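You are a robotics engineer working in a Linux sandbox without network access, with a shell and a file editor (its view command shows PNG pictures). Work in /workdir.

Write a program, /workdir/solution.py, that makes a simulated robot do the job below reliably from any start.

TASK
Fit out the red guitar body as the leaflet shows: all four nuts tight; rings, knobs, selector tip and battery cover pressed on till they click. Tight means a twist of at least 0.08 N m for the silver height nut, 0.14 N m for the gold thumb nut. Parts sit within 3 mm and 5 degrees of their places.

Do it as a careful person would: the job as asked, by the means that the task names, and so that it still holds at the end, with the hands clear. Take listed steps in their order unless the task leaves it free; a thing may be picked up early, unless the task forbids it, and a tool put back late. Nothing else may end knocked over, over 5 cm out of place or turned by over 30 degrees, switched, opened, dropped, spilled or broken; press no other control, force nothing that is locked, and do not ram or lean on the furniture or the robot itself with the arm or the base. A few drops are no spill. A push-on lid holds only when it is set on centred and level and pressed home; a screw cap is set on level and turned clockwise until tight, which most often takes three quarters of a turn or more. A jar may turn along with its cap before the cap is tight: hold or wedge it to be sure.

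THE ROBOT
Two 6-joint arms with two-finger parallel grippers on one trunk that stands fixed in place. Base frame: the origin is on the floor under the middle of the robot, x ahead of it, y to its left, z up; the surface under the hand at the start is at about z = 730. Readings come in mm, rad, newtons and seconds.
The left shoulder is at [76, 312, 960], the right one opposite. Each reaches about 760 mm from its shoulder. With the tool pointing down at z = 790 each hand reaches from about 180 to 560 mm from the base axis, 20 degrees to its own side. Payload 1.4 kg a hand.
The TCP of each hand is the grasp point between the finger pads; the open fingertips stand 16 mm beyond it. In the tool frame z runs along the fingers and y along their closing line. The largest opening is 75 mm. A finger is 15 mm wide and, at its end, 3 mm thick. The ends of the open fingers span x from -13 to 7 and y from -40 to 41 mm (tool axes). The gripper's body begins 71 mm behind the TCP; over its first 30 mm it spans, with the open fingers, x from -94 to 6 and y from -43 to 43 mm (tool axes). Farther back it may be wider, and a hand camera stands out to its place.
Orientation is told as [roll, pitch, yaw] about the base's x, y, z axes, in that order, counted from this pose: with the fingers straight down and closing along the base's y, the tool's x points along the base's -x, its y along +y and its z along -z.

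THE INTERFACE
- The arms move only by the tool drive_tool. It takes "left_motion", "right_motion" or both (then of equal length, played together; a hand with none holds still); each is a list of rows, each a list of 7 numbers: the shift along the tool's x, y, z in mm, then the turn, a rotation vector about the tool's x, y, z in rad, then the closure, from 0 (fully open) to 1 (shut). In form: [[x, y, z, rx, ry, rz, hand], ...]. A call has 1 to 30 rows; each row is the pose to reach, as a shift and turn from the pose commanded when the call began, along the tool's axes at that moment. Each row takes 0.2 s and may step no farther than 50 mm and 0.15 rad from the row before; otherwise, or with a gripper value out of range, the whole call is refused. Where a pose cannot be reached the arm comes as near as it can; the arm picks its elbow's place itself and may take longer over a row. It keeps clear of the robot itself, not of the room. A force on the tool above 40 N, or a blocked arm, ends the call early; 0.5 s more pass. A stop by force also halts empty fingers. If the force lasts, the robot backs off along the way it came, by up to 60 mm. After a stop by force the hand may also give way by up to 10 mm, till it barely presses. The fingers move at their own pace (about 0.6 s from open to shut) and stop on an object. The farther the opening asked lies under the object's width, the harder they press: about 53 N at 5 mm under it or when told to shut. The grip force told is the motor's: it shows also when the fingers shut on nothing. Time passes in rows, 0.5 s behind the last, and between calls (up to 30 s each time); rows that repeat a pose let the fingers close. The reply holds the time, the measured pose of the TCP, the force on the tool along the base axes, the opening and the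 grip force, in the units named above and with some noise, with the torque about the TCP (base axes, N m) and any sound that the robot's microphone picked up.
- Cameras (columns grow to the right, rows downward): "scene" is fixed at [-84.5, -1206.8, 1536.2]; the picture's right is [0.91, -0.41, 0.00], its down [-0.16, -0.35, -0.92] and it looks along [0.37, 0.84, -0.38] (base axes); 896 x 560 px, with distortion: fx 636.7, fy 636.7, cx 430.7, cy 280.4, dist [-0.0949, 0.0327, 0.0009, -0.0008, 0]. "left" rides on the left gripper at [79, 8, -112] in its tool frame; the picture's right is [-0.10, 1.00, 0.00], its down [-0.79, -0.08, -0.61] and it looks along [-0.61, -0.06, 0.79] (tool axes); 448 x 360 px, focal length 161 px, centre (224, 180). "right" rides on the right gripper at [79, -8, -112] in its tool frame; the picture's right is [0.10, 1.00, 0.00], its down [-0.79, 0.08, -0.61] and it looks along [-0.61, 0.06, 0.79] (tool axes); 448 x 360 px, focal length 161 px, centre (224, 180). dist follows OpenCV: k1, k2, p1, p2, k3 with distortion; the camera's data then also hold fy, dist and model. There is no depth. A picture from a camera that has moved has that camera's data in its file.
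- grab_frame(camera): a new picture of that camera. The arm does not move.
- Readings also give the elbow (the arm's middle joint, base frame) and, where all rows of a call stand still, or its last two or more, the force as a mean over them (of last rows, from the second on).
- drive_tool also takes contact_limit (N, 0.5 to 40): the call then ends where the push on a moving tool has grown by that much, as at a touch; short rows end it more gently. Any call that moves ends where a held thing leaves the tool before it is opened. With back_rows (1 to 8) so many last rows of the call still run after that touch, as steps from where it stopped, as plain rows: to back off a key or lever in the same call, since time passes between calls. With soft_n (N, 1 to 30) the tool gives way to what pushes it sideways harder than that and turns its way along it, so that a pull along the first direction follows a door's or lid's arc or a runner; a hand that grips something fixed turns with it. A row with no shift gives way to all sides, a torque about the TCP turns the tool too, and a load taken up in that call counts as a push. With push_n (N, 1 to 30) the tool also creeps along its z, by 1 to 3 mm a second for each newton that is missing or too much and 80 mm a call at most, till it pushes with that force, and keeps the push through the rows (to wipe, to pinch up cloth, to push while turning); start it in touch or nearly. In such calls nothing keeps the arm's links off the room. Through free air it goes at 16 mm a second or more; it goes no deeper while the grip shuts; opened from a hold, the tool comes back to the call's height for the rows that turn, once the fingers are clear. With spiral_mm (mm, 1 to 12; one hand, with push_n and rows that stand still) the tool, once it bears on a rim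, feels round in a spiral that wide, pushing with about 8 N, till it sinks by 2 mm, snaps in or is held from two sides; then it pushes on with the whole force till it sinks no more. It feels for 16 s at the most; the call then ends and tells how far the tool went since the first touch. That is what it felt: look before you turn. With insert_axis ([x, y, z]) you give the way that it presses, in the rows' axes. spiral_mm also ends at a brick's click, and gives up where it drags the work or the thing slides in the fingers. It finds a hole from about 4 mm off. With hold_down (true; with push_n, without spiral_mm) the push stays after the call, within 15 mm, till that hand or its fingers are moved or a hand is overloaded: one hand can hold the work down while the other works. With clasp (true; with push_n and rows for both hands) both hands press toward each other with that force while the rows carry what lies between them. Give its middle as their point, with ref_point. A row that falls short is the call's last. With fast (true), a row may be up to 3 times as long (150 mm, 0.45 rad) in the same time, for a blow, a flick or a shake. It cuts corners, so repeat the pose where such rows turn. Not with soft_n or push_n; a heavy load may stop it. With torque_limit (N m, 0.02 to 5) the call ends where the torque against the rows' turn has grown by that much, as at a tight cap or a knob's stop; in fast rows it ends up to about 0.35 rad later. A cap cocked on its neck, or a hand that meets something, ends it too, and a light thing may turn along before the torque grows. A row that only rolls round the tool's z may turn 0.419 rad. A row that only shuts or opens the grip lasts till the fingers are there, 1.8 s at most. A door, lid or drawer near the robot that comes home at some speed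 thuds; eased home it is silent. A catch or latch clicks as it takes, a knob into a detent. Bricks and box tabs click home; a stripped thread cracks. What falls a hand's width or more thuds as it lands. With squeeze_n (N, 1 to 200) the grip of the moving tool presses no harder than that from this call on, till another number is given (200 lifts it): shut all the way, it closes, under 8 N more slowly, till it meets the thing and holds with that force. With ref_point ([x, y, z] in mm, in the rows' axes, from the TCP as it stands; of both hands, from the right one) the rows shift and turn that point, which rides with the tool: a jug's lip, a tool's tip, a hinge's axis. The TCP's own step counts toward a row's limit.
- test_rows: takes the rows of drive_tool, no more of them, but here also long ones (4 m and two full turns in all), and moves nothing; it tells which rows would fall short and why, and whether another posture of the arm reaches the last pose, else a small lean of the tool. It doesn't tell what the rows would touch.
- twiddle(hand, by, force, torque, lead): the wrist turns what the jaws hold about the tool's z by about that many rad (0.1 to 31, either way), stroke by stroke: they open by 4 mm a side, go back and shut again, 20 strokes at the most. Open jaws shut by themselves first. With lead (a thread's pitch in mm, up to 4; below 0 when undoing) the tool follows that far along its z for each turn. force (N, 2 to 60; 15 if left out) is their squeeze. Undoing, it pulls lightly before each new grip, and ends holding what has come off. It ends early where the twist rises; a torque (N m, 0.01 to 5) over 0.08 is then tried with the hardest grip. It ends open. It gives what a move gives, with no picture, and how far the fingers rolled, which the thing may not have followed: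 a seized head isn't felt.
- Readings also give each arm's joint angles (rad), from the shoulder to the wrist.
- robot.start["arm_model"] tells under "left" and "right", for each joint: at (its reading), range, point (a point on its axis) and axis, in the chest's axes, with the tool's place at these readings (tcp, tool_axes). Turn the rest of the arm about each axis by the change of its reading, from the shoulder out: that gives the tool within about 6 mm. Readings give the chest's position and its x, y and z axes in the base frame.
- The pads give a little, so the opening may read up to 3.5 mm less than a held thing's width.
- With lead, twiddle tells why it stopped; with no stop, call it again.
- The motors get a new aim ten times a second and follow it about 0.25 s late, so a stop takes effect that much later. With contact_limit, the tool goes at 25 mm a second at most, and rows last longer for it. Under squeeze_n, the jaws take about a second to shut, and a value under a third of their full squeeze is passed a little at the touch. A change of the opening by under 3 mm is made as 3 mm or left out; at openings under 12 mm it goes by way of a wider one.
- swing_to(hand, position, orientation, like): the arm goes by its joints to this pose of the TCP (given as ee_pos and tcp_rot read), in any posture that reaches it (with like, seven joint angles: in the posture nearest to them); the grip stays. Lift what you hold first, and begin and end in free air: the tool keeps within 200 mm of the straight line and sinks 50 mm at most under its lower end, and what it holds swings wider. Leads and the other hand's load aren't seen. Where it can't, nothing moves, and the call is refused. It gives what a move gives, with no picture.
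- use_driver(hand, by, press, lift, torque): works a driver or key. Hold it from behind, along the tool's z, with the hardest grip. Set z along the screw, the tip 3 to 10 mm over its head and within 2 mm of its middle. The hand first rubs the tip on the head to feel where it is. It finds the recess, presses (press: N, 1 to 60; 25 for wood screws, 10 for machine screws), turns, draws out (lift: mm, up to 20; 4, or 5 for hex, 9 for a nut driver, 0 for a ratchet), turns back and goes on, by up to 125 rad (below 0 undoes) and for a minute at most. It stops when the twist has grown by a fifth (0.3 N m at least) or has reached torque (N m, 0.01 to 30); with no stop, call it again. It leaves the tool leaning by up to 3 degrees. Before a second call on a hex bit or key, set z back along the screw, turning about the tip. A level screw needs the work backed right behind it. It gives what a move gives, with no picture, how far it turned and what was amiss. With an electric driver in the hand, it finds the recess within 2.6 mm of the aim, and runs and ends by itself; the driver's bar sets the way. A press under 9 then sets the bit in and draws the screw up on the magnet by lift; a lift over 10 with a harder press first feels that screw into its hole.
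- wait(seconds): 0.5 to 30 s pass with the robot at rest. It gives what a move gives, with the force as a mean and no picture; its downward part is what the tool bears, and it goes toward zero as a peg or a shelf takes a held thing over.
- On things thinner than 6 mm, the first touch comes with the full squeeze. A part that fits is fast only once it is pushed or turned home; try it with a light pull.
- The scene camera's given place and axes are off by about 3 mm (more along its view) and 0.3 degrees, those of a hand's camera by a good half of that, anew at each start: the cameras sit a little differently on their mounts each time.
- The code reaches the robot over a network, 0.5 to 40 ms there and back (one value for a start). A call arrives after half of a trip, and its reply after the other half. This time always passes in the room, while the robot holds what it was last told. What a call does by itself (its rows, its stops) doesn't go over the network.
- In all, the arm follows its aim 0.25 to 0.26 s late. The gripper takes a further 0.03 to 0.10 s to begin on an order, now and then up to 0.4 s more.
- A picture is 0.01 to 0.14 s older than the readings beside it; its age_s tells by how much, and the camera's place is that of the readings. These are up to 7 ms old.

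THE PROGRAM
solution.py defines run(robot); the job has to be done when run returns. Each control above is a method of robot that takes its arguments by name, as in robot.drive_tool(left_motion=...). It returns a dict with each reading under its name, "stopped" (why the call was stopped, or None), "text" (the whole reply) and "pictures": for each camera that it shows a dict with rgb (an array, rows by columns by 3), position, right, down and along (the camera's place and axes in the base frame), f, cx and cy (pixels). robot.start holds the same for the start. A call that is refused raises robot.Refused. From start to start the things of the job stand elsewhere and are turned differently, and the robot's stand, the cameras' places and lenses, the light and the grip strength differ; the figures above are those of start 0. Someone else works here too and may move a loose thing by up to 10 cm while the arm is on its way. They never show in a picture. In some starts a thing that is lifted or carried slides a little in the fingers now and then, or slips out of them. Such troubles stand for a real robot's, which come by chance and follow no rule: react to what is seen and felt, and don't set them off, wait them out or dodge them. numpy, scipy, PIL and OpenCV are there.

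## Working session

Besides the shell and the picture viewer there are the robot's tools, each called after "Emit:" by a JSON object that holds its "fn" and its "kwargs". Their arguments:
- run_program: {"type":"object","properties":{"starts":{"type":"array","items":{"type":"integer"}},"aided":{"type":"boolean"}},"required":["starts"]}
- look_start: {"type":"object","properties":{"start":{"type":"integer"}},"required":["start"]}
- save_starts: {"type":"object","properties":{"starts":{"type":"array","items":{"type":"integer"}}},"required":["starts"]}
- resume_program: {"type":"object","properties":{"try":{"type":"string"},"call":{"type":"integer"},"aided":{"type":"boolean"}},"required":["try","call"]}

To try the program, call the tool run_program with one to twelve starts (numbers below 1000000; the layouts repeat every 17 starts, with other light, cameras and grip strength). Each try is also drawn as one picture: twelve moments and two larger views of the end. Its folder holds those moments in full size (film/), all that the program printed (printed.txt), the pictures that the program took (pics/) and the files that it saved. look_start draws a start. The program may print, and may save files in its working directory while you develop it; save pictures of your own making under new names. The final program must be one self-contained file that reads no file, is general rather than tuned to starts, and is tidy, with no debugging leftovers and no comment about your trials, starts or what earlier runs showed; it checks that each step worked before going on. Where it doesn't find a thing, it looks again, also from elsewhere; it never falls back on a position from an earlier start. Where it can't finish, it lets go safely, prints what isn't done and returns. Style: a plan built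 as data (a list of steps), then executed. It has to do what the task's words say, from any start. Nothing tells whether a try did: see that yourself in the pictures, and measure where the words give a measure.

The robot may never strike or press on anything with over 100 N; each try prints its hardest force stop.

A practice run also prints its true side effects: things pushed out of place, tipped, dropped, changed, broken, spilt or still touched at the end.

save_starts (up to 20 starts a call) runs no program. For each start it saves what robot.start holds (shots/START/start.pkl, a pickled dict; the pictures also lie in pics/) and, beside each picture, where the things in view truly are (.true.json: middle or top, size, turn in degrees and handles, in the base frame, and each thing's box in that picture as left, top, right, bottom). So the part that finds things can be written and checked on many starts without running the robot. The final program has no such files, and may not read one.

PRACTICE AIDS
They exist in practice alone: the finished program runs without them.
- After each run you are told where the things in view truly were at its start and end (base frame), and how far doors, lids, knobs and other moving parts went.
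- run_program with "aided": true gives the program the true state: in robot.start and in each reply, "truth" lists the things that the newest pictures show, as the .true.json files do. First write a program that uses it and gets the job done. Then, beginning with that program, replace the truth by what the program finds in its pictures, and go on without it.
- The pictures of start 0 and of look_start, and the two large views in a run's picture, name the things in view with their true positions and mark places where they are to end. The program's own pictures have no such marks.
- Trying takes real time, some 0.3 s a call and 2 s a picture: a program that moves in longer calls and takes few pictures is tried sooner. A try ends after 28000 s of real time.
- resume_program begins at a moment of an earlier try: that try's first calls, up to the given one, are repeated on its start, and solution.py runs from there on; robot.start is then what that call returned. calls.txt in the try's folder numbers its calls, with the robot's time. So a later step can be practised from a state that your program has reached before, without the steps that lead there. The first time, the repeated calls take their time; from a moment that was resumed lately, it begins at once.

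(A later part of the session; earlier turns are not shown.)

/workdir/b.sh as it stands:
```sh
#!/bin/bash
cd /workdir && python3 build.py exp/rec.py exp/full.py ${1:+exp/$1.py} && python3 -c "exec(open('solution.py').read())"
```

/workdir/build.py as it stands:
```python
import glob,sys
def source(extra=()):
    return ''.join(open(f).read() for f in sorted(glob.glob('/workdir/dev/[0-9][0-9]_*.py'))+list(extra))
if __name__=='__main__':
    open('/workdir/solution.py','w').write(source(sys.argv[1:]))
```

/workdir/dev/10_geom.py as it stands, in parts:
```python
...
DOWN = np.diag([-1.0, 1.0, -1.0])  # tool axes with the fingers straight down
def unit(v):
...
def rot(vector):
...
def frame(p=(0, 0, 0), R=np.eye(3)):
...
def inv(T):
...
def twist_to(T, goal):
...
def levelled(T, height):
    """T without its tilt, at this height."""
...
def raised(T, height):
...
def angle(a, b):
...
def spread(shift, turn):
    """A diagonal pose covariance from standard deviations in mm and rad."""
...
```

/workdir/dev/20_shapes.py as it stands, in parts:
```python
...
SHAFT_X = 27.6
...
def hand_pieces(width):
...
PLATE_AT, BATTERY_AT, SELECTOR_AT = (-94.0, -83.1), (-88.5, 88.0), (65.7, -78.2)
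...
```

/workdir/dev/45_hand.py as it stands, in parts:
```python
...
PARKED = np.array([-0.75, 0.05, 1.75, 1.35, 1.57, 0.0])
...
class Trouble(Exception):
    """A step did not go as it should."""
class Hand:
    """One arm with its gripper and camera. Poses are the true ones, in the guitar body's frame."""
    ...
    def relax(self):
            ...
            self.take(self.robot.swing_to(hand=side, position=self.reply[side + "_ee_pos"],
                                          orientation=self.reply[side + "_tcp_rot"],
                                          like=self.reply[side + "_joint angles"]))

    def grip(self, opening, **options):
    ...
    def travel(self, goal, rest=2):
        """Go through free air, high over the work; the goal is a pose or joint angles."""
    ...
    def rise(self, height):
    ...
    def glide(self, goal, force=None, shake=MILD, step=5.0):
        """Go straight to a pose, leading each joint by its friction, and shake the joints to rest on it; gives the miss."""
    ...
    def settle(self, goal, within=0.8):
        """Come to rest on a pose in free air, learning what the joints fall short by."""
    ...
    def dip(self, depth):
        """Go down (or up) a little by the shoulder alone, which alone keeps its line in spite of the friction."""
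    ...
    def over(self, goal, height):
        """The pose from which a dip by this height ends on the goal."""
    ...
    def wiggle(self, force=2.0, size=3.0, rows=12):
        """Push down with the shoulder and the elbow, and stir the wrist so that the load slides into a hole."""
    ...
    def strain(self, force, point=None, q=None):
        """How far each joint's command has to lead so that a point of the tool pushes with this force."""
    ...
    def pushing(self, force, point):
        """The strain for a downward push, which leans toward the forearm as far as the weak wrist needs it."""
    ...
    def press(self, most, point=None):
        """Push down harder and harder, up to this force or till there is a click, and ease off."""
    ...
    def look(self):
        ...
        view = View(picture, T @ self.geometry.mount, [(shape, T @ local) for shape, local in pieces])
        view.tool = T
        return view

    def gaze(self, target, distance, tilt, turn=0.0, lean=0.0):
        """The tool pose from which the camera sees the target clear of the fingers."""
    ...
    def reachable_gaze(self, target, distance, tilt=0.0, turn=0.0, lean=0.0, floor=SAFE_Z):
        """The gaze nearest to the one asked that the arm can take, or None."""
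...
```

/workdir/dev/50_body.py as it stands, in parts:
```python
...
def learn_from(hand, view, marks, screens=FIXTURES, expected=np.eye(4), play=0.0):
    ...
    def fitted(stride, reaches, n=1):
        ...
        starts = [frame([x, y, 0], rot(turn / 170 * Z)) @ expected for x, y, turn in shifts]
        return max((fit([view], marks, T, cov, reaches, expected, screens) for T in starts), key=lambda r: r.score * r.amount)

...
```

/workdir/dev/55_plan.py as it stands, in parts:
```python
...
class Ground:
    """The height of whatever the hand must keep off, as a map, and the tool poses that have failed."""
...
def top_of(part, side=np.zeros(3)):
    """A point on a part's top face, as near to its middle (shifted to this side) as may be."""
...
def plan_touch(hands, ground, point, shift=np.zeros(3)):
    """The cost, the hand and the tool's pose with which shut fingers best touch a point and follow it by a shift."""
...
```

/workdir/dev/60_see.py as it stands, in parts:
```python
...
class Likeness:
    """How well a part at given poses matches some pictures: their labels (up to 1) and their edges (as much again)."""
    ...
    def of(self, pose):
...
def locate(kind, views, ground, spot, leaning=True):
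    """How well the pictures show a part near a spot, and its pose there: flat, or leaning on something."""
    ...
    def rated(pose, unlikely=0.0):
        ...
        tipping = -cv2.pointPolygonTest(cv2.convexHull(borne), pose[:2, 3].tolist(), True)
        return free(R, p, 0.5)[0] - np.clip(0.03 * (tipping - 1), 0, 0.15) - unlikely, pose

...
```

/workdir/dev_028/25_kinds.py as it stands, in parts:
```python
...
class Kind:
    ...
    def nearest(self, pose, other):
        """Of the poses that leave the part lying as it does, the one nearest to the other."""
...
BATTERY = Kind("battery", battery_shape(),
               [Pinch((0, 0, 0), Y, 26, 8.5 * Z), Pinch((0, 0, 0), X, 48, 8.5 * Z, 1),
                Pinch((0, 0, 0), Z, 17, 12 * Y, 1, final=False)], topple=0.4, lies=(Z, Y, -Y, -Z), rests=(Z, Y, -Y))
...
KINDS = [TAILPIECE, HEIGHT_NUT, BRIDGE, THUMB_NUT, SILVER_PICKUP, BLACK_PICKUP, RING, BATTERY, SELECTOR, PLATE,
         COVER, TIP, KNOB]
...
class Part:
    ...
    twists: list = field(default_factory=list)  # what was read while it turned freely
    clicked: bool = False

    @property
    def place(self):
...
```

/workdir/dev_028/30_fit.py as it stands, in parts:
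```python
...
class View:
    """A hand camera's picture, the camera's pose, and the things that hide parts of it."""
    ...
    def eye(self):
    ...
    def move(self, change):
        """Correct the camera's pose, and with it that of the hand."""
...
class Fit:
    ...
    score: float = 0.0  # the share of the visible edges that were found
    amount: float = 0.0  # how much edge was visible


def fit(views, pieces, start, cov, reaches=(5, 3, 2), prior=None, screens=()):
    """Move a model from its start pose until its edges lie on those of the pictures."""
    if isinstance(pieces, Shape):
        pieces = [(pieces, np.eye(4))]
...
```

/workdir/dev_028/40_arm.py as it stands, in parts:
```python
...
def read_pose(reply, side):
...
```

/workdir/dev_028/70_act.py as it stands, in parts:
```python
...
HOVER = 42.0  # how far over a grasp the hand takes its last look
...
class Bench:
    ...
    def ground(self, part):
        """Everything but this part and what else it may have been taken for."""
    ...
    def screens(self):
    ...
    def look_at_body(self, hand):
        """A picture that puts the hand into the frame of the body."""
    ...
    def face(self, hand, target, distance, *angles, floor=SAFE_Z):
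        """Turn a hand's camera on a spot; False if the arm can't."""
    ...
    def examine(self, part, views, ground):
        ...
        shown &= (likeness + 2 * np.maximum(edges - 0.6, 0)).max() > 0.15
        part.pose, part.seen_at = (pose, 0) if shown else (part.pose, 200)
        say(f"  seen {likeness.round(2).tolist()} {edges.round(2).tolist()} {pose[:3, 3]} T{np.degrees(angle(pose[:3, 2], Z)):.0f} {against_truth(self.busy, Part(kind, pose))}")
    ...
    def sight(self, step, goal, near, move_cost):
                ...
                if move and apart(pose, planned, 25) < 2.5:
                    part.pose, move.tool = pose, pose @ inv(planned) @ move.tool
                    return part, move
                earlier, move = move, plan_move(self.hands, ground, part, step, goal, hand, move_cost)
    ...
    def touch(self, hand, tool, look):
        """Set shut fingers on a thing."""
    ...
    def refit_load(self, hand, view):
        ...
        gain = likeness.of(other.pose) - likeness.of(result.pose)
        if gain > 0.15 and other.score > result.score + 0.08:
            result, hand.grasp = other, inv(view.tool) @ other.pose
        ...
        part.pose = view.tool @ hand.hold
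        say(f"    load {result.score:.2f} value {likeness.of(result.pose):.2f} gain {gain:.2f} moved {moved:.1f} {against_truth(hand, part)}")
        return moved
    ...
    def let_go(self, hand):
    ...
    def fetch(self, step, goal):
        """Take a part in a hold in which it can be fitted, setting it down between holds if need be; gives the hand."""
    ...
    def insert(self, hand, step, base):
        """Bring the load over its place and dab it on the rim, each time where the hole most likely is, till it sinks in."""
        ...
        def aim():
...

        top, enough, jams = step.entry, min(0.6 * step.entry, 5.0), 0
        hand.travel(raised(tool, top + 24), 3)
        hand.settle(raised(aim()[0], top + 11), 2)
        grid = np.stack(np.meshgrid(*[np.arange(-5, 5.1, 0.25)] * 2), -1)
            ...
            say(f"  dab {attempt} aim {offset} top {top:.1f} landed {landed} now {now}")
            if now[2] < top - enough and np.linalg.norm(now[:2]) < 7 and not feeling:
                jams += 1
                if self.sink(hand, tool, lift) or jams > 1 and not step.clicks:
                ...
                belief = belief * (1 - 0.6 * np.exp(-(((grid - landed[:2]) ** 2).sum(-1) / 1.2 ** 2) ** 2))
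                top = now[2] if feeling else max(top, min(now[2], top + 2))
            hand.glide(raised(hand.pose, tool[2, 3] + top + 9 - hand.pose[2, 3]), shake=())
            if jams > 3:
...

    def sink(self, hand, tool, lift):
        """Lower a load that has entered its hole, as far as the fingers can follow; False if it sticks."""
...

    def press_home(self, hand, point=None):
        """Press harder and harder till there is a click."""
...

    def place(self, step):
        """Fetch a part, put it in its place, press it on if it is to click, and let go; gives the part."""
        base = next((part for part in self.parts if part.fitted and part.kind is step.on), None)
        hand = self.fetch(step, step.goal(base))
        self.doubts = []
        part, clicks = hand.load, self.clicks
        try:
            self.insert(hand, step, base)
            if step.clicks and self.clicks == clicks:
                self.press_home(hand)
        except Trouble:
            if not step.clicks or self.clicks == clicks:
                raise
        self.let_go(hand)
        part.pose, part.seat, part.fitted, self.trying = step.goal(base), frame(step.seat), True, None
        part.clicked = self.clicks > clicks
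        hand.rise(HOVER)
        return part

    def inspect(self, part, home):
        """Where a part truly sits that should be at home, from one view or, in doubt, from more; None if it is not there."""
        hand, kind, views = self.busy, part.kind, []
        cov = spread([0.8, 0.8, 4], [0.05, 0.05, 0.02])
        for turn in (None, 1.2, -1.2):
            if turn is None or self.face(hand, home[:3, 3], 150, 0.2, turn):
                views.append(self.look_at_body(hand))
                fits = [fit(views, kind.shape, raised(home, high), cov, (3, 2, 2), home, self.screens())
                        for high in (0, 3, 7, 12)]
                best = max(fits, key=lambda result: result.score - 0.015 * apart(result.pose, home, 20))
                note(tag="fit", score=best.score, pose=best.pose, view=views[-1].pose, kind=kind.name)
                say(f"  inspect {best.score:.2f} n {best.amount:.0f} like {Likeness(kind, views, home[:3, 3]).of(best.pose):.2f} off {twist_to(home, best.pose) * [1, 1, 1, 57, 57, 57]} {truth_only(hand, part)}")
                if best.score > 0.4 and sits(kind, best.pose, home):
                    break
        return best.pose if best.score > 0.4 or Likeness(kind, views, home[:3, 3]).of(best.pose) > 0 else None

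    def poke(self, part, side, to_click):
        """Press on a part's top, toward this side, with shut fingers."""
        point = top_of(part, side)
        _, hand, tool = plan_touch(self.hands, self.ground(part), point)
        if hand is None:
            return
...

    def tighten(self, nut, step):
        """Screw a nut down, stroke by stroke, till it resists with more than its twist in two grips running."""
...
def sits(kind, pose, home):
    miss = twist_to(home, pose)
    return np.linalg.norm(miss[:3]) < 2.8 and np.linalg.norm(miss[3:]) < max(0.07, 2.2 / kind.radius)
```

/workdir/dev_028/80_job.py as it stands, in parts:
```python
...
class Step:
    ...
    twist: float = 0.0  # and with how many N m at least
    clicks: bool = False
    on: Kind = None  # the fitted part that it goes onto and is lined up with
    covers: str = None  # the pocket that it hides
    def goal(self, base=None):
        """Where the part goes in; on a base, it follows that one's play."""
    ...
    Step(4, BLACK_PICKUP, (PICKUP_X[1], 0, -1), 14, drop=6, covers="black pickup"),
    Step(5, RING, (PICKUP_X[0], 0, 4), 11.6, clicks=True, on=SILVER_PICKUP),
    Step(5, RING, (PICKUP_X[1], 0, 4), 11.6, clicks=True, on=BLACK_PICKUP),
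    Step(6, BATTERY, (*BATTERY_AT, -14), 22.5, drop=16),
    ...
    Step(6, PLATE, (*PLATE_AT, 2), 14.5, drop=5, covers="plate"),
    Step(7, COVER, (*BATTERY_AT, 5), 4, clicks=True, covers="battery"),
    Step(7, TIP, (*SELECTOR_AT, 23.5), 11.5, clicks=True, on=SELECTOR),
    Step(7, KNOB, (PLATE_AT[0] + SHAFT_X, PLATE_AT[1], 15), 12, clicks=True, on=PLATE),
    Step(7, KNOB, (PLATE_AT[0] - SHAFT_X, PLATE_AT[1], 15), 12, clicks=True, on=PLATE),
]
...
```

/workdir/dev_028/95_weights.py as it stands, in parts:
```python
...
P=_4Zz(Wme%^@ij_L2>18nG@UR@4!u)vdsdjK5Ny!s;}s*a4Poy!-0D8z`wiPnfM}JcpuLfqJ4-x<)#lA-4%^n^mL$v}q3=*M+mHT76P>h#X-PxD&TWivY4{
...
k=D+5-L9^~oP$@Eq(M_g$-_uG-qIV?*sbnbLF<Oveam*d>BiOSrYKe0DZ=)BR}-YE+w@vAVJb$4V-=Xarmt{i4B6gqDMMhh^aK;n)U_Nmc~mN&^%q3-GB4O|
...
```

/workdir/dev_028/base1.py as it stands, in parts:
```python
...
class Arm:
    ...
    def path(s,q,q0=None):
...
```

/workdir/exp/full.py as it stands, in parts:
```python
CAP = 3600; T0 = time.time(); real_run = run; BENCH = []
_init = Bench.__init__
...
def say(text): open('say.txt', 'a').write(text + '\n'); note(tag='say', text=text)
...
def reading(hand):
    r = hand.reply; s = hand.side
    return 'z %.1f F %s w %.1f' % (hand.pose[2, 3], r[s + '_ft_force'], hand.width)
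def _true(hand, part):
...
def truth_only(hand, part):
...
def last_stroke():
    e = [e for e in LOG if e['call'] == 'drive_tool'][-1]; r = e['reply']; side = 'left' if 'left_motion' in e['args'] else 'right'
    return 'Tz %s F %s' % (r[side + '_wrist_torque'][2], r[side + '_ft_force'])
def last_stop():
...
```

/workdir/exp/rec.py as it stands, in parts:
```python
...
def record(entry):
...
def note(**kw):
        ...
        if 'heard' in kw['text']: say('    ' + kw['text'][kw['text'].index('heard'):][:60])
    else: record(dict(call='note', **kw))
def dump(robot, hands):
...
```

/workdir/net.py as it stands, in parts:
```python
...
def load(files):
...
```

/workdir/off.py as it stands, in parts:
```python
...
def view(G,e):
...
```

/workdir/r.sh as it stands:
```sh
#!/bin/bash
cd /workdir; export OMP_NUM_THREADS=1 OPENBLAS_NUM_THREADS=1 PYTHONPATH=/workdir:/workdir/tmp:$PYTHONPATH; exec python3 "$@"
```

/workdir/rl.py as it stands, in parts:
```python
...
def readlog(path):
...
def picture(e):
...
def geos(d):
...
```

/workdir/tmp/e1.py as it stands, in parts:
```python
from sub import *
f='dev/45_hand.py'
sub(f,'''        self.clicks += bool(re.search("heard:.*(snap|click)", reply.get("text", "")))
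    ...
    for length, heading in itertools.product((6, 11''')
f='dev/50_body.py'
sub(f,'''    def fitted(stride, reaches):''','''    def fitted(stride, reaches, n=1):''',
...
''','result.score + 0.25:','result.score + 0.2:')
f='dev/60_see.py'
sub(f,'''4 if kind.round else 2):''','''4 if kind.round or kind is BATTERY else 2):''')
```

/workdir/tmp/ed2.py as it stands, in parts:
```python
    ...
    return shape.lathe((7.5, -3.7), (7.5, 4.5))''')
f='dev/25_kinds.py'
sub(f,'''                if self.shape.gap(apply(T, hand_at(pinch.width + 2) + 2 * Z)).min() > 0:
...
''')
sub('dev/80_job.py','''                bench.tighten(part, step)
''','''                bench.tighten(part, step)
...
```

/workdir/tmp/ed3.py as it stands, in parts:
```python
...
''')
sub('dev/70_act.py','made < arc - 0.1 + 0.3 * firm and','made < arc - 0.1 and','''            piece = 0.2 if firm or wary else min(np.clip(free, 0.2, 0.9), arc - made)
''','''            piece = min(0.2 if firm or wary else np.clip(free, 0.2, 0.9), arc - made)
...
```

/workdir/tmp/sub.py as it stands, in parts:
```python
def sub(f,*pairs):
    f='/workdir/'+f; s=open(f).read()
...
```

View /workdir/tmp/a.png

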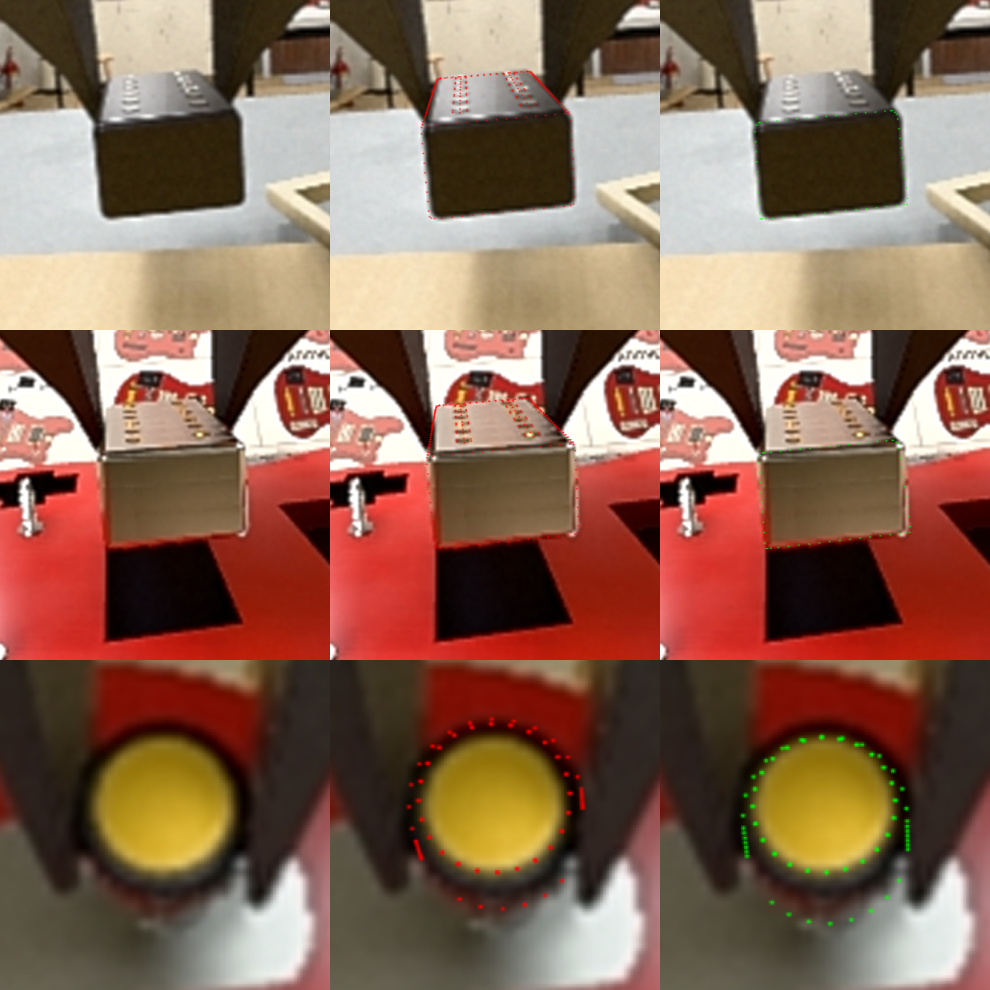

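```bash
cd /workdir && cat > tmp/e2.py <<'E'
from sub import *
f='dev/70_act.py'
sub(f,'''        if gain > 0.15 and other.score > result.score + 0.08:''','''        if gain > 0.15 and other.score > result.score + 0.08 and other.found > 1.2 * result.found:''',
'''        say(f"    load {result.score:.2f} value''','''        say(f"    load {result.score:.2f} found {result.found:.0f}/{other.found:.0f} value''',
'''                    part.pose, move.tool = pose, pose @ inv(planned) @ move.tool
''','''                    move.tool = pose @ inv(planned) @ move.tool
''',
'''        part.pose, part.seen_at = (pose, 0) if shown''','''        note(tag="examine", kind=kind.name, spot=part.place.copy(), pose=pose, shown=shown, views=[(view.n, view.pose, view.tool) for view in views], parts=[(other.kind.name, other.pose) for other in self.parts if other.fitted])
        part.pose, part.seen_at = (pose, 0) if shown''')
between(f,'''        top, enough, jams = step.entry''','''    def sink(''','''        top, enough, jams, clicks = step.entry, min(0.6 * step.entry, 5.0), 0, self.clicks
        hand.travel(raised(tool, top + 24), 3)
        hand.settle(raised(aim()[0], top + 11), 2)
        grid = np.stack(np.meshgrid(*[np.arange(-6, 6.1, 0.25)] * 2), -1)
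        far = (grid ** 2).sum(-1) - 0.5 * (grid @ tool[:2, 0]) ** 2
        belief = fresh = np.exp(-far / (2 * 1.1 ** 2)) + 0.08 * np.exp(-far / (2 * 2.5 ** 2))
        for attempt in range(24):
            tool, moved = aim()
            belief = fresh if moved > 2.5 else belief
            offset = grid.reshape(-1, 2)[cv2.GaussianBlur(belief, (0, 0), 3).argmax()]
            landed, now = self.dab(hand, tool, offset, top)
            say(f"  dab {attempt} aim {offset} top {top:.1f} landed {landed} now {now}")
            entered = now[2] < top - enough and np.linalg.norm(now[:2]) < 7
            if step.clicks and self.clicks == clicks and (entered or step.entry < 6):
                hand.press(step.clicks)
            if self.clicks > clicks:
                return
            if entered and step.entry > 3.5:
                jams += 1
            if entered and not step.clicks and (self.sink(hand, tool, lift) or jams > 1):
                return
            belief = belief * (1 - 0.6 * np.exp(-(((grid - landed[:2]) ** 2).sum(-1) / 1.2 ** 2) ** 2))
            top = max(top, min(now[2], top + 2))
            hand.glide(raised(hand.pose, tool[2, 3] + top + 9 - hand.pose[2, 3]), shake=())
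            if jams > 4:
                break
        raise Trouble(f"the {part.kind.name} did not go in")

    def dab(self, hand, tool, offset, top):
        """Come down on one spot and stir; gives where the tool landed and where it got to, from its goal."""
        hand.settle(hand.over(frame(tool[:3, 3] + [*offset, top], tool[:3, :3]), 8), 1.0)
        clicks = self.clicks
        hand.dip(hand.pose[2, 3] - tool[2, 3] - top + 5)
        landed = now = twist_to(tool, hand.pose)[:3]
        for _ in range(4):
            if now[2] < top - 6 or self.clicks > clicks:
                break
            hand.wiggle()
            before, now = now, twist_to(tool, hand.pose)[:3]
            if before[2] - now[2] < 0.7:
                break
        return landed, now

''')
sub(f,'''            if entered and step.entry > 3.5:
                jams += 1
            if entered and not step.clicks and (self.sink(hand, tool, lift) or jams > 1):''','''            jams += entered and not shallow
            if entered and not step.clicks and (self.sink(hand, tool, lift) or jams > 1):''',
'''(entered or step.entry < 6):''','''(entered or shallow):''',
'''        hand.travel(raised(tool, top + 24), 3)
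''','''        shallow = step.clicks and top < 6  # only the click can tell that such a part is in
        hand.travel(raised(tool, top + 24), 3)
''')
between(f,'''    def press_home(''','''    def tighten(''','''    def place(self, step):
        """Fetch a part, put it in its place, press it on if it is to click, and let go; gives the part."""
        base = next((part for part in self.parts if part.fitted and part.kind is step.on), None)
        hand = self.fetch(step, step.goal(base))
        self.doubts = []
        part, clicks = hand.load, self.clicks
        try:
            self.insert(hand, step, base)
        except Trouble:
            if not step.clicks or self.clicks <= clicks:
                raise
        part.pose = step.goal(base) if step.kind is not BATTERY else BATTERY.nearest(step.goal(), hand.pose @ hand.hold)
        part.seat, part.fitted, self.trying = frame(step.seat), True, None
        self.let_go(hand)
        hand.rise(HOVER)
        return part

    def inspect(self, part, home):
        """Where a part truly sits that should be at home, from one view or, in doubt, from more; None if it is not there."""
        hand, kind, views = self.busy, part.kind, []
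        for turn in (None, 1.2, -1.2):
            if turn is None or self.face(hand, home[:3, 3], 150, 0.2, turn):
                views.append(self.look_at_body(hand))
                seated = fit(views, kind.shape, home, spread([1, 1, 0.5], [0.005, 0.005, 0.02]), (3, 2, 2), home, self.screens())
                others = [fit(views, kind.shape, raised(home, high), spread([1, 1, 4], [0.05, 0.05, 0.02]), (3, 2, 2), home,
                              self.screens()) for high in (3, 7, 12)]
                other = max(others, key=lambda result: result.found)
                best = other if other.score > seated.score + 0.1 and other.found > 1.15 * seated.found else seated
                note(tag="fit", score=best.score, pose=best.pose, view=views[-1].pose, kind=kind.name)
                say(f"  inspect {seated.score:.2f}/{other.score:.2f} found {seated.found:.0f}/{other.found:.0f} like {Likeness(kind, views, home[:3, 3]).of(best.pose):.2f} off {twist_to(home, best.pose) * [1, 1, 1, 57, 57, 57]} {truth_only(hand, part)}")
                if best.score > 0.4 and sits(kind, best.pose, home):
                    break
        return best.pose if best.score > 0.4 or Likeness(kind, views, home[:3, 3]).of(best.pose) > 0 else None

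    def poke(self, part, side):
        """Press on a part's top, toward this side, with shut fingers."""
        point = top_of(part, side)
        _, hand, tool = plan_touch(self.hands, self.ground(part), point)
        if hand is not None:
            say(f"  poke at {point} {hand.side} tilt {np.degrees(angle(tool[:3, 2], -Z)):.0f}")
            self.touch(hand, tool, self.look_at_body)
            hand.wiggle(5, 2)
            say(f"    felt {hand.pose[2, 3] - tool[2, 3]:.1f}")
            hand.rise(HOVER)
            hand.grip(40)

    def make_sure(self, part, step):
        """See that a part that has not clicked sits in its place; if not, help it down, or give it up as loose."""
        home = part.pose
        for side in (0 * X, X, -X, None):
            pose = home if step.clicks or part.turned else self.inspect(part, home)
            if pose is not None and sits(part.kind, pose, home):
                if step.covers:
                    part.pose = levelled(pose, home[2, 3])
                    self.body_marks[step.covers] = (part.kind.shape, part.pose)
                return
            if pose is None or side is None:
                break
            uphill = unit(-pose[:3, 2] * [1, 1, 0] + 0.05 * side) * (pose[2, 2] < 0.997 or side.any())
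            part.pose = pose
            try:
                self.poke(part, 0.6 * part.kind.radius * uphill)
            finally:
                part.pose = home
        self.parts.remove(part)
        raise Trouble(f"the {part.kind.name} did not come to sit in its place")

''')
sub(f,'''    return np.linalg.norm(miss[:3]) < 2.8 and''','''    return np.linalg.norm(miss[:3] * [0.7, 0.7, 1]) < 2.8 and''')
sub('dev/25_kinds.py','''    clicked: bool = False
''','')
sub('dev/30_fit.py','''    amount: float = 0.0  # how much edge was visible
''','''    amount: float = 0.0  # how much edge was visible

    @property
    def found(self):
        return self.score * self.amount
''')
sub('dev/50_body.py','key=lambda r: r.score * r.amount','key=lambda r: r.found')
sub('dev/80_job.py','    clicks: bool = False\n','    clicks: float = 0.0  # the most force (N) with which it is pressed till it clicks\n',
'11.6, clicks=True, on=SILVER','11.6, clicks=32, on=SILVER','11.6, clicks=True, on=BLACK','11.6, clicks=32, on=BLACK',
'(*BATTERY_AT, 5), 4, clicks=True','(BATTERY_AT[0] + 0.3, BATTERY_AT[1] + 0.7, 5), 4, clicks=26','11.5, clicks=True','11.5, clicks=26',
'+ SHAFT_X, PLATE_AT[1], 15), 12, clicks=True','+ SHAFT_X, PLATE_AT[1], 15), 12, clicks=32','- SHAFT_X, PLATE_AT[1], 15), 12, clicks=True','- SHAFT_X, PLATE_AT[1], 15), 12, clicks=32')
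sub('dev/45_hand.py','''        view.tool = T
''','''        view.tool = T
        note(tag="view", view=view)
''')
sub('exp/rec.py','''    else: record(dict(call='note', **kw))''','''    elif kw.get('tag') == 'view': kw['view'].n = BENCH[0].hands[0].robot.n
    else: record(dict(call='note', **kw))''')
E
./r.sh tmp/e2.py; cat tmp/cap.log; grep -n "battery cover" -A14 runs/028_start101/say.txt | sed 's/  */ /g; s/\[ /[/g' | cut -c1-130 | tail -12; grep -h "^    press" runs/028_start{101,111}/say.txt | sed 's/  */ /g; s/\[ /[/g' | head -40 | cut -c1-60 | paste - -
```

```text
FAILED ring
The guitar is fitted out.
028_start85 46
FAILED control plate
The guitar is fitted out.
028_start88 75
FAILED control plate
The guitar is fitted out.
028_start97 90
157- seen [1.43, 1.2] [0.9, 0.72] [322.3 -89.4 -27. ] T0 err [-0.1 -1.3 0. ] trueT 0
158- right tilt 30 final True opening 42 miss [0.6 1.3 0.7]
159- width 30.8 of 33.0
160- load 0.63 value 0.55 gain 0.01 moved 0.7 err [-1.2 -0.1 -0.4] trueT 1
161- fitting at tilt 30 lift 0.0
162- load 0.64 value 0.24 gain 0.02 moved 0.3 err [-0.4 0. 0.2] trueT 2
163- load 0.60 value 0.53 gain 0.01 moved 0.2 err [-0.2 -0. 0.5] trueT 1
164- dab 0 aim [-4.5 0. ] top 4.0 landed [-4.7 -0.5 5.1] now [-5. 1. 4.8]
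165- load 0.67 value 0.55 gain 0.01 moved 0.1 err [-0.4 -0.1 0.5] trueT 0
166- dab 1 aim [0. 0.] top 4.8 landed [-0. -0.4 2.4] now [0.1 0. 2.6]
167- load 0.62 value 0.42 gain 0.01 moved 0.1 err [0. -0.5 -0.1] trueT 1
168- dab 2 aim [0. 0.8] top 4.8 landed [0.4 -0.1 2.7] now [0.9 0.9 2.6]
 press 12 z 20.9 F [0.9, 1.6, 11.1] w 50.8	 press 18 z 21.0 F [0.6, 0.4, 13.9] w 50.8
 press 24 z 20.1 F [-0.7, 0.1, 21.3] w 50.8	 press 12 z 20.1 F [2.3, 0.8, 10.4] w 51.0
 press 18 z 19.8 F [4.1, 1.4, 16.1] w 51.0	 press 24 z 19.2 F [3.3, 0.8, 21.9] w 51.0
 press 12 z 27.9 F [-1.1, -0.8, 11.0] w 30.8	 press 18 z 27.4 F [1.6, 0.8, 15.7] w 30.8
 press 12 z 31.7 F [-0.4, -2.1, 9.7] w 11.1	 press 12 z 28.1 F [0.4, -0.7, 10.1] w 19.0
 press 18 z 28.3 F [-0.7, -1.0, 15.7] w 19.0	 press 24 z 27.3 F [0.6, -1.2, 21.9] w 19.0
 press 12 z 25.0 F [2.4, 3.1, 11.1] w 18.9	 press 18 z 24.4 F [3.3, 2.1, 17.0] w 18.9
 press 12 z 20.5 F [2.5, -1.2, 11.8] w 51.1	 press 18 z 20.6 F [1.7, -1.6, 15.3] w 51.1
 press 24 z 19.8 F [-0.8, 0.5, 20.8] w 51.1	 press 12 z 21.2 F [-3.4, 3.1, 9.1] w 50.7
 press 18 z 21.2 F [-2.0, 2.6, 15.1] w 50.7	 press 24 z 19.5 F [1.0, -0.6, 20.5] w 50.7
 press 12 z 25.9 F [-2.9, 0.6, 12.0] w 10.9	 press 18 z 25.1 F [4.5, -1.0, 16.8] w 10.9
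 press 12 z 39.7 F [-0.2, 0.0, 8.8] w 10.9	 press 18 z 39.3 F [0.5, 0.0, 15.0] w 10.9
 press 12 z 28.2 F [1.0, 1.0, 10.8] w 19.1	 press 18 z 27.8 F [-1.0, -1.5, 14.9] w 19.1
 press 12 z 26.5 F [0.0, 0.7, 10.2] w 19.9	 press 18 z 26.1 F [-0.3, 0.1, 15.9] w 19.9
```

```bash
cd /workdir && cat > tmp/e3.py <<'E'
from sub import *
f='dev/70_act.py'
sub(f,'''        part.pose = step.goal(base) if step.kind is not BATTERY else BATTERY.nearest(step.goal(), hand.pose @ hand.hold)
''','''        part.pose = step.goal(base) if step.kind.round else step.kind.nearest(step.goal(base), hand.pose @ hand.hold)
''',
'''        shallow = step.clicks and top < 6  # only the click can tell that such a part is in
''','''        shallow = top < 6  # such a part is known to be in only by its click, or against the rim's height as it was felt
''',
'''            offset = grid.reshape(-1, 2)[cv2.GaussianBlur(belief, (0, 0), 3).argmax()]
''','''            feeling = shallow and not step.clicks and attempt == 0
            offset = 4.5 * unit(tool[:2, 1]) if feeling else grid.reshape(-1, 2)[cv2.GaussianBlur(belief, (0, 0), 3).argmax()]
''',
'''np.linalg.norm(now[:2]) < 7
''','''np.linalg.norm(now[:2]) < 7 and not feeling
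''',
'''            jams += entered and not shallow
''','''            jams += entered and not (shallow and step.clicks)
''',
'''            top = max(top, min(now[2], top + 2))
''','''            top = now[2] if feeling else max(top, min(now[2], top + 2))
''')
E
./r.sh tmp/e3.py; cat > tmp/ex.py <<'E'
"ex.py RUN..: locate on the captured examine inputs"
from rl import *
import collections
def cases(run):
    d=readlog('/workdir/runs/'+run); pics={e['n']:e for e in d['log'] if e['call']=='grab_frame'}; cache={}
    for c in pickle.load(open(f'/workdir/data/ex_{run}.pkl','rb')):
        vs=[]
        for w in c['views']:
            if w['n'] not in cache:
                v=View(picture(pics[w['n']]),w['pose'],[(s,w['tool']@l) for s,l in hand_pieces(w['width'])]); v.tool=w['tool']; v.n=w['n']; cache[w['n']]=v
            vs.append(cache[w['n']])
        c['vs']=vs; c['K']=next(k for k in KINDS if k.name==c['kind']); c['run']=run
        c['others']=[Part(next(k for k in KINDS if k.name==n),p,fitted=f) for n,p,f in c['parts']]
        yield c
def err(c,pose):
    T=np.degrees(angle(pose[:3,2],Z)); t=c['t'].get('tilt') or 0
    return np.linalg.norm(pose[:3,3]-c['true']),min(abs(T-t),abs(180-T-t) if c['K'].two_sided or c['K'] is BATTERY else 999),T,t
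if __name__=='__main__':
    for run in sys.argv[1:]:
        seen=collections.Counter(); n=bad0=bad1=0
        for c in cases(run):
            if c['true'] is None or np.linalg.norm((c['true']-c['spot'])[:2])>25: continue
            key=(c['kind'],tuple((c['true']/6).round()),len(c['vs'])>1); seen[key]+=1
            if seen[key]>2: continue
            a=err(c,c['pose']); pose=locate(c['K'],c['vs'],Ground([p for p in c['others'] if p.fitted]),c['spot'])[1]; b=err(c,pose)
            B=lambda e:e[0]>2.8 or e[1]*c['K'].radius/57>3
            n+=1; bad0+=B(a); bad1+=B(b)
            if B(a) or B(b): print(run[4:],[v.n for v in c['vs']],c['kind'],c['true'].round(0),'T',b[3],'old %.1f T%.0f'%(a[0],a[2]),'new %.1f T%.0f'%(b[0],b[2]),'BAD' if B(b) else '',flush=True)
        print(run,n,bad0,bad1)
E
time ./r.sh tmp/ex.py 028_start85 028_start88 028_start97
```

```text
start85 [367] battery [411. -30. -28.] T 0 old 3.0 T0 new 0.6 T0 
028_start85 32 1 0
start88 [389] control plate [282. 164. -24.] T 39 old 3.7 T24 new 1.5 T39 
start88 [389, 392] control plate [282. 164. -24.] T 39 old 3.7 T24 new 1.7 T34 BAD
start88 [392] control plate [282. 164. -24.] T 39 old 3.7 T24 new 15.1 T39 BAD
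start88 [410, 413] control plate [282. 164. -24.] T 39 old 9.2 T26 new 2.0 T39 
028_start88 38 4 2
start97 [355] control plate [334. -29. -20.] T 0 old 1.8 T5 new 2.2 T5 BAD
start97 [365] control plate [325.  53. -20.] T 0 old 15.4 T17 new 1.4 T6 BAD
start97 [365, 368] control plate [325.  53. -20.] T 0 old 7.9 T11 new 1.2 T0 
start97 [365, 368, 372] control plate [325.  53. -20.] T 0 old 10.9 T35 new 1.1 T0 
start97 [387] control plate [325.  53. -20.] T 0 old 12.2 T48 new 1.5 T0 
start97 [421] control plate [  -2. -151.  -20.] T 0 old 14.3 T27 new 1.3 T0 
start97 [421, 424] control plate [  -2. -151.  -20.] T 0 old 11.3 T0 new 1.3 T0 
start97 [421, 424, 427] control plate [  -2. -151.  -20.] T 0 old 19.7 T0 new 1.1 T0 
start97 [432] control plate [  -2. -151.  -20.] T 0 old 14.8 T25 new 0.9 T0 
start97 [466] control plate [-206. -132.  -20.] T 0 old 15.5 T27 new 0.9 T0 
start97 [466, 469] control plate [-206. -132.  -20.] T 0 old 10.5 T24 new 0.7 T0 
start97 [466, 469, 472] control plate [-206. -132.  -20.] T 0 old 10.5 T24 new 0.7 T0 
start97 [472] control plate [-206. -132.  -20.] T 0 old 19.2 T11 new 1.3 T0 
start97 [506, 509] control plate [-294. -114.  -20.] T 0 old 11.7 T31 new 0.8 T0 
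start97 [521] control plate [-294. -114.  -20.] T 0 old 13.1 T34 new 1.0 T0 
start97 [577] control plate [-294. -110.  -20.] T 0 old 14.5 T34 new 1.8 T5 BAD
start97 [577, 580] control plate [-294. -110.  -20.] T 0 old 14.5 T34 new 0.5 T0 
start97 [580] control plate [-294. -110.  -20.] T 0 old 21.0 T10 new 0.6 T0 
start97 [580, 583] control plate [-294. -110.  -20.] T 0 old 4.0 T7 new 0.6 T0 
start97 [604] control plate [-245. -135.  -20.] T 0 old 14.0 T20 new 1.4 T6 BAD
start97 [604, 607] control plate [-245. -135.  -20.] T 0 old 5.0 T27 new 0.5 T0 
start97 [604, 607, 610] control plate [-245. -135.  -20.] T 0 old 2.0 T9 new 0.5 T0 
start97 [613] control plate [-245. -135.  -20.] T 0 old 22.4 T27 new 0.8 T0 
028_start97 50 23 4
real	4m40.909s
user	2m52.840s
sys	0m0.569s
```

```bash
cd /workdir && python3 - <<'E'
import sys; sys.path.insert(0,'tmp')
from sub import *
sub('dev/60_see.py','0.03 * (tipping - 1), 0, 0.15)','0.03 * (tipping - 1), 0, 0.25)')
E
echo "CAP = 4200" > /tmp/x && cat exp/full.py | grep -n CAP; sed -i 's/^CAP = 3600; T0/CAP = 4200; T0/' exp/rec.py; ./b.sh && cat > tmp/smoke.py <<'E'
"runs the Hand's motion code against a perfect arm"
from rl import *
d=readlog('/workdir/runs/028_start101'); G=geos(d)
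class R:
    start=d['start']
    class Refused(Exception): pass
    def __init__(s): s.T={k:read_pose(s.start,k) for k in G}; s.w={k:75. for k in G}; s.rows=0
    def rep(s):
        r={'stopped':None,'text':''}
        for k,T in s.T.items(): r.update({k+'_ee_pos':T[:3,3].tolist(),k+'_tcp_rot':Rotation.from_matrix(T[:3,:3]@DOWN).as_euler('xyz').tolist(),k+'_width':s.w[k],k+'_joint angles':[0]*7,k+'_ft_force':[0,0,0],k+'_wrist_torque':[0,0,0]})
        return r
    def drive_tool(s,**kw):
        k='left' if 'left_motion' in kw else 'right'; rows=np.array(kw[k+'_motion']); P=[np.eye(4)]+[frame(r[:3],rot(r[3:6])) for r in rows]
        m=np.array([twist_to(a,b) for a,b in zip(P,P[1:])]); assert np.linalg.norm(m[:,:3],axis=1).max()<50 and np.linalg.norm(m[:,3:],axis=1).max()<.15
        s.T[k]=s.T[k]@P[-1]; s.rows+=len(rows); return s.rep()
    def swing_to(s,**kw): return s.rep()
import lib; lib.last_stop=lambda:''
r=R(); h=Hand(r,'left'); h.geometry.__dict__.update({k:v for k,v in G['left'].__dict__.items() if k!='chain'}); h.ground=Ground([])
h.travel(PARKED,0); g=h.reachable_gaze(np.array([-90.,-83,0]),150); h.travel(g); print(r.rows,twist_to(g,h.pose))
for tilt in (0,.3,.6):
  for turn in (0,1.5):
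    g=frame([-90,-83,30],h.gaze(np.array([-90.,-83,0]),150,tilt,turn)[:3,:3]); h.travel(g); s=h.pushing(32,None); J=np.array([h.strain(w) for w in (X,Y,Z)]); print(tilt,turn,(s*100).round(0),np.linalg.lstsq(J.T,s,rcond=None)[0].round(0)); h.press(32)
E
./r.sh tmp/smoke.py
```

```text
1:CAP = 3600; T0 = time.time(); real_run = run; BENCH = []
28 [ 0.76  0.72  1.87  0.   -0.   -0.  ]
0 0 [  0.  18.   9. -11.  -0.  -0.] [ -0.   0. -32.]
0 1.5 [ 1. 18. 10.  1. 12. -1.] [  1.  -1. -32.]
0.3 0 [ 0. 18. 11. 12. -0.  0.] [  0.   0. -32.]
0.3 1.5 [ 1. 17.  9. 12. 12. -3.] [  4.   2. -32.]
0.6 0 [ 0. 16.  8. 12. -0.  0.] [  7.   7. -32.]
0.6 1.5 [ 2. 15.  5. 12. 12. -3.] [ 13.  10. -32.]
```

```bash
cd /workdir && sed -i 's/^CAP = 3600; T0/CAP = 4200; T0/' exp/full.py && ./b.sh && grep -n "^CAP" solution.py
```

```text
3209:CAP = 4200; T0 = time.time(); real_run = run; BENCH = []
```

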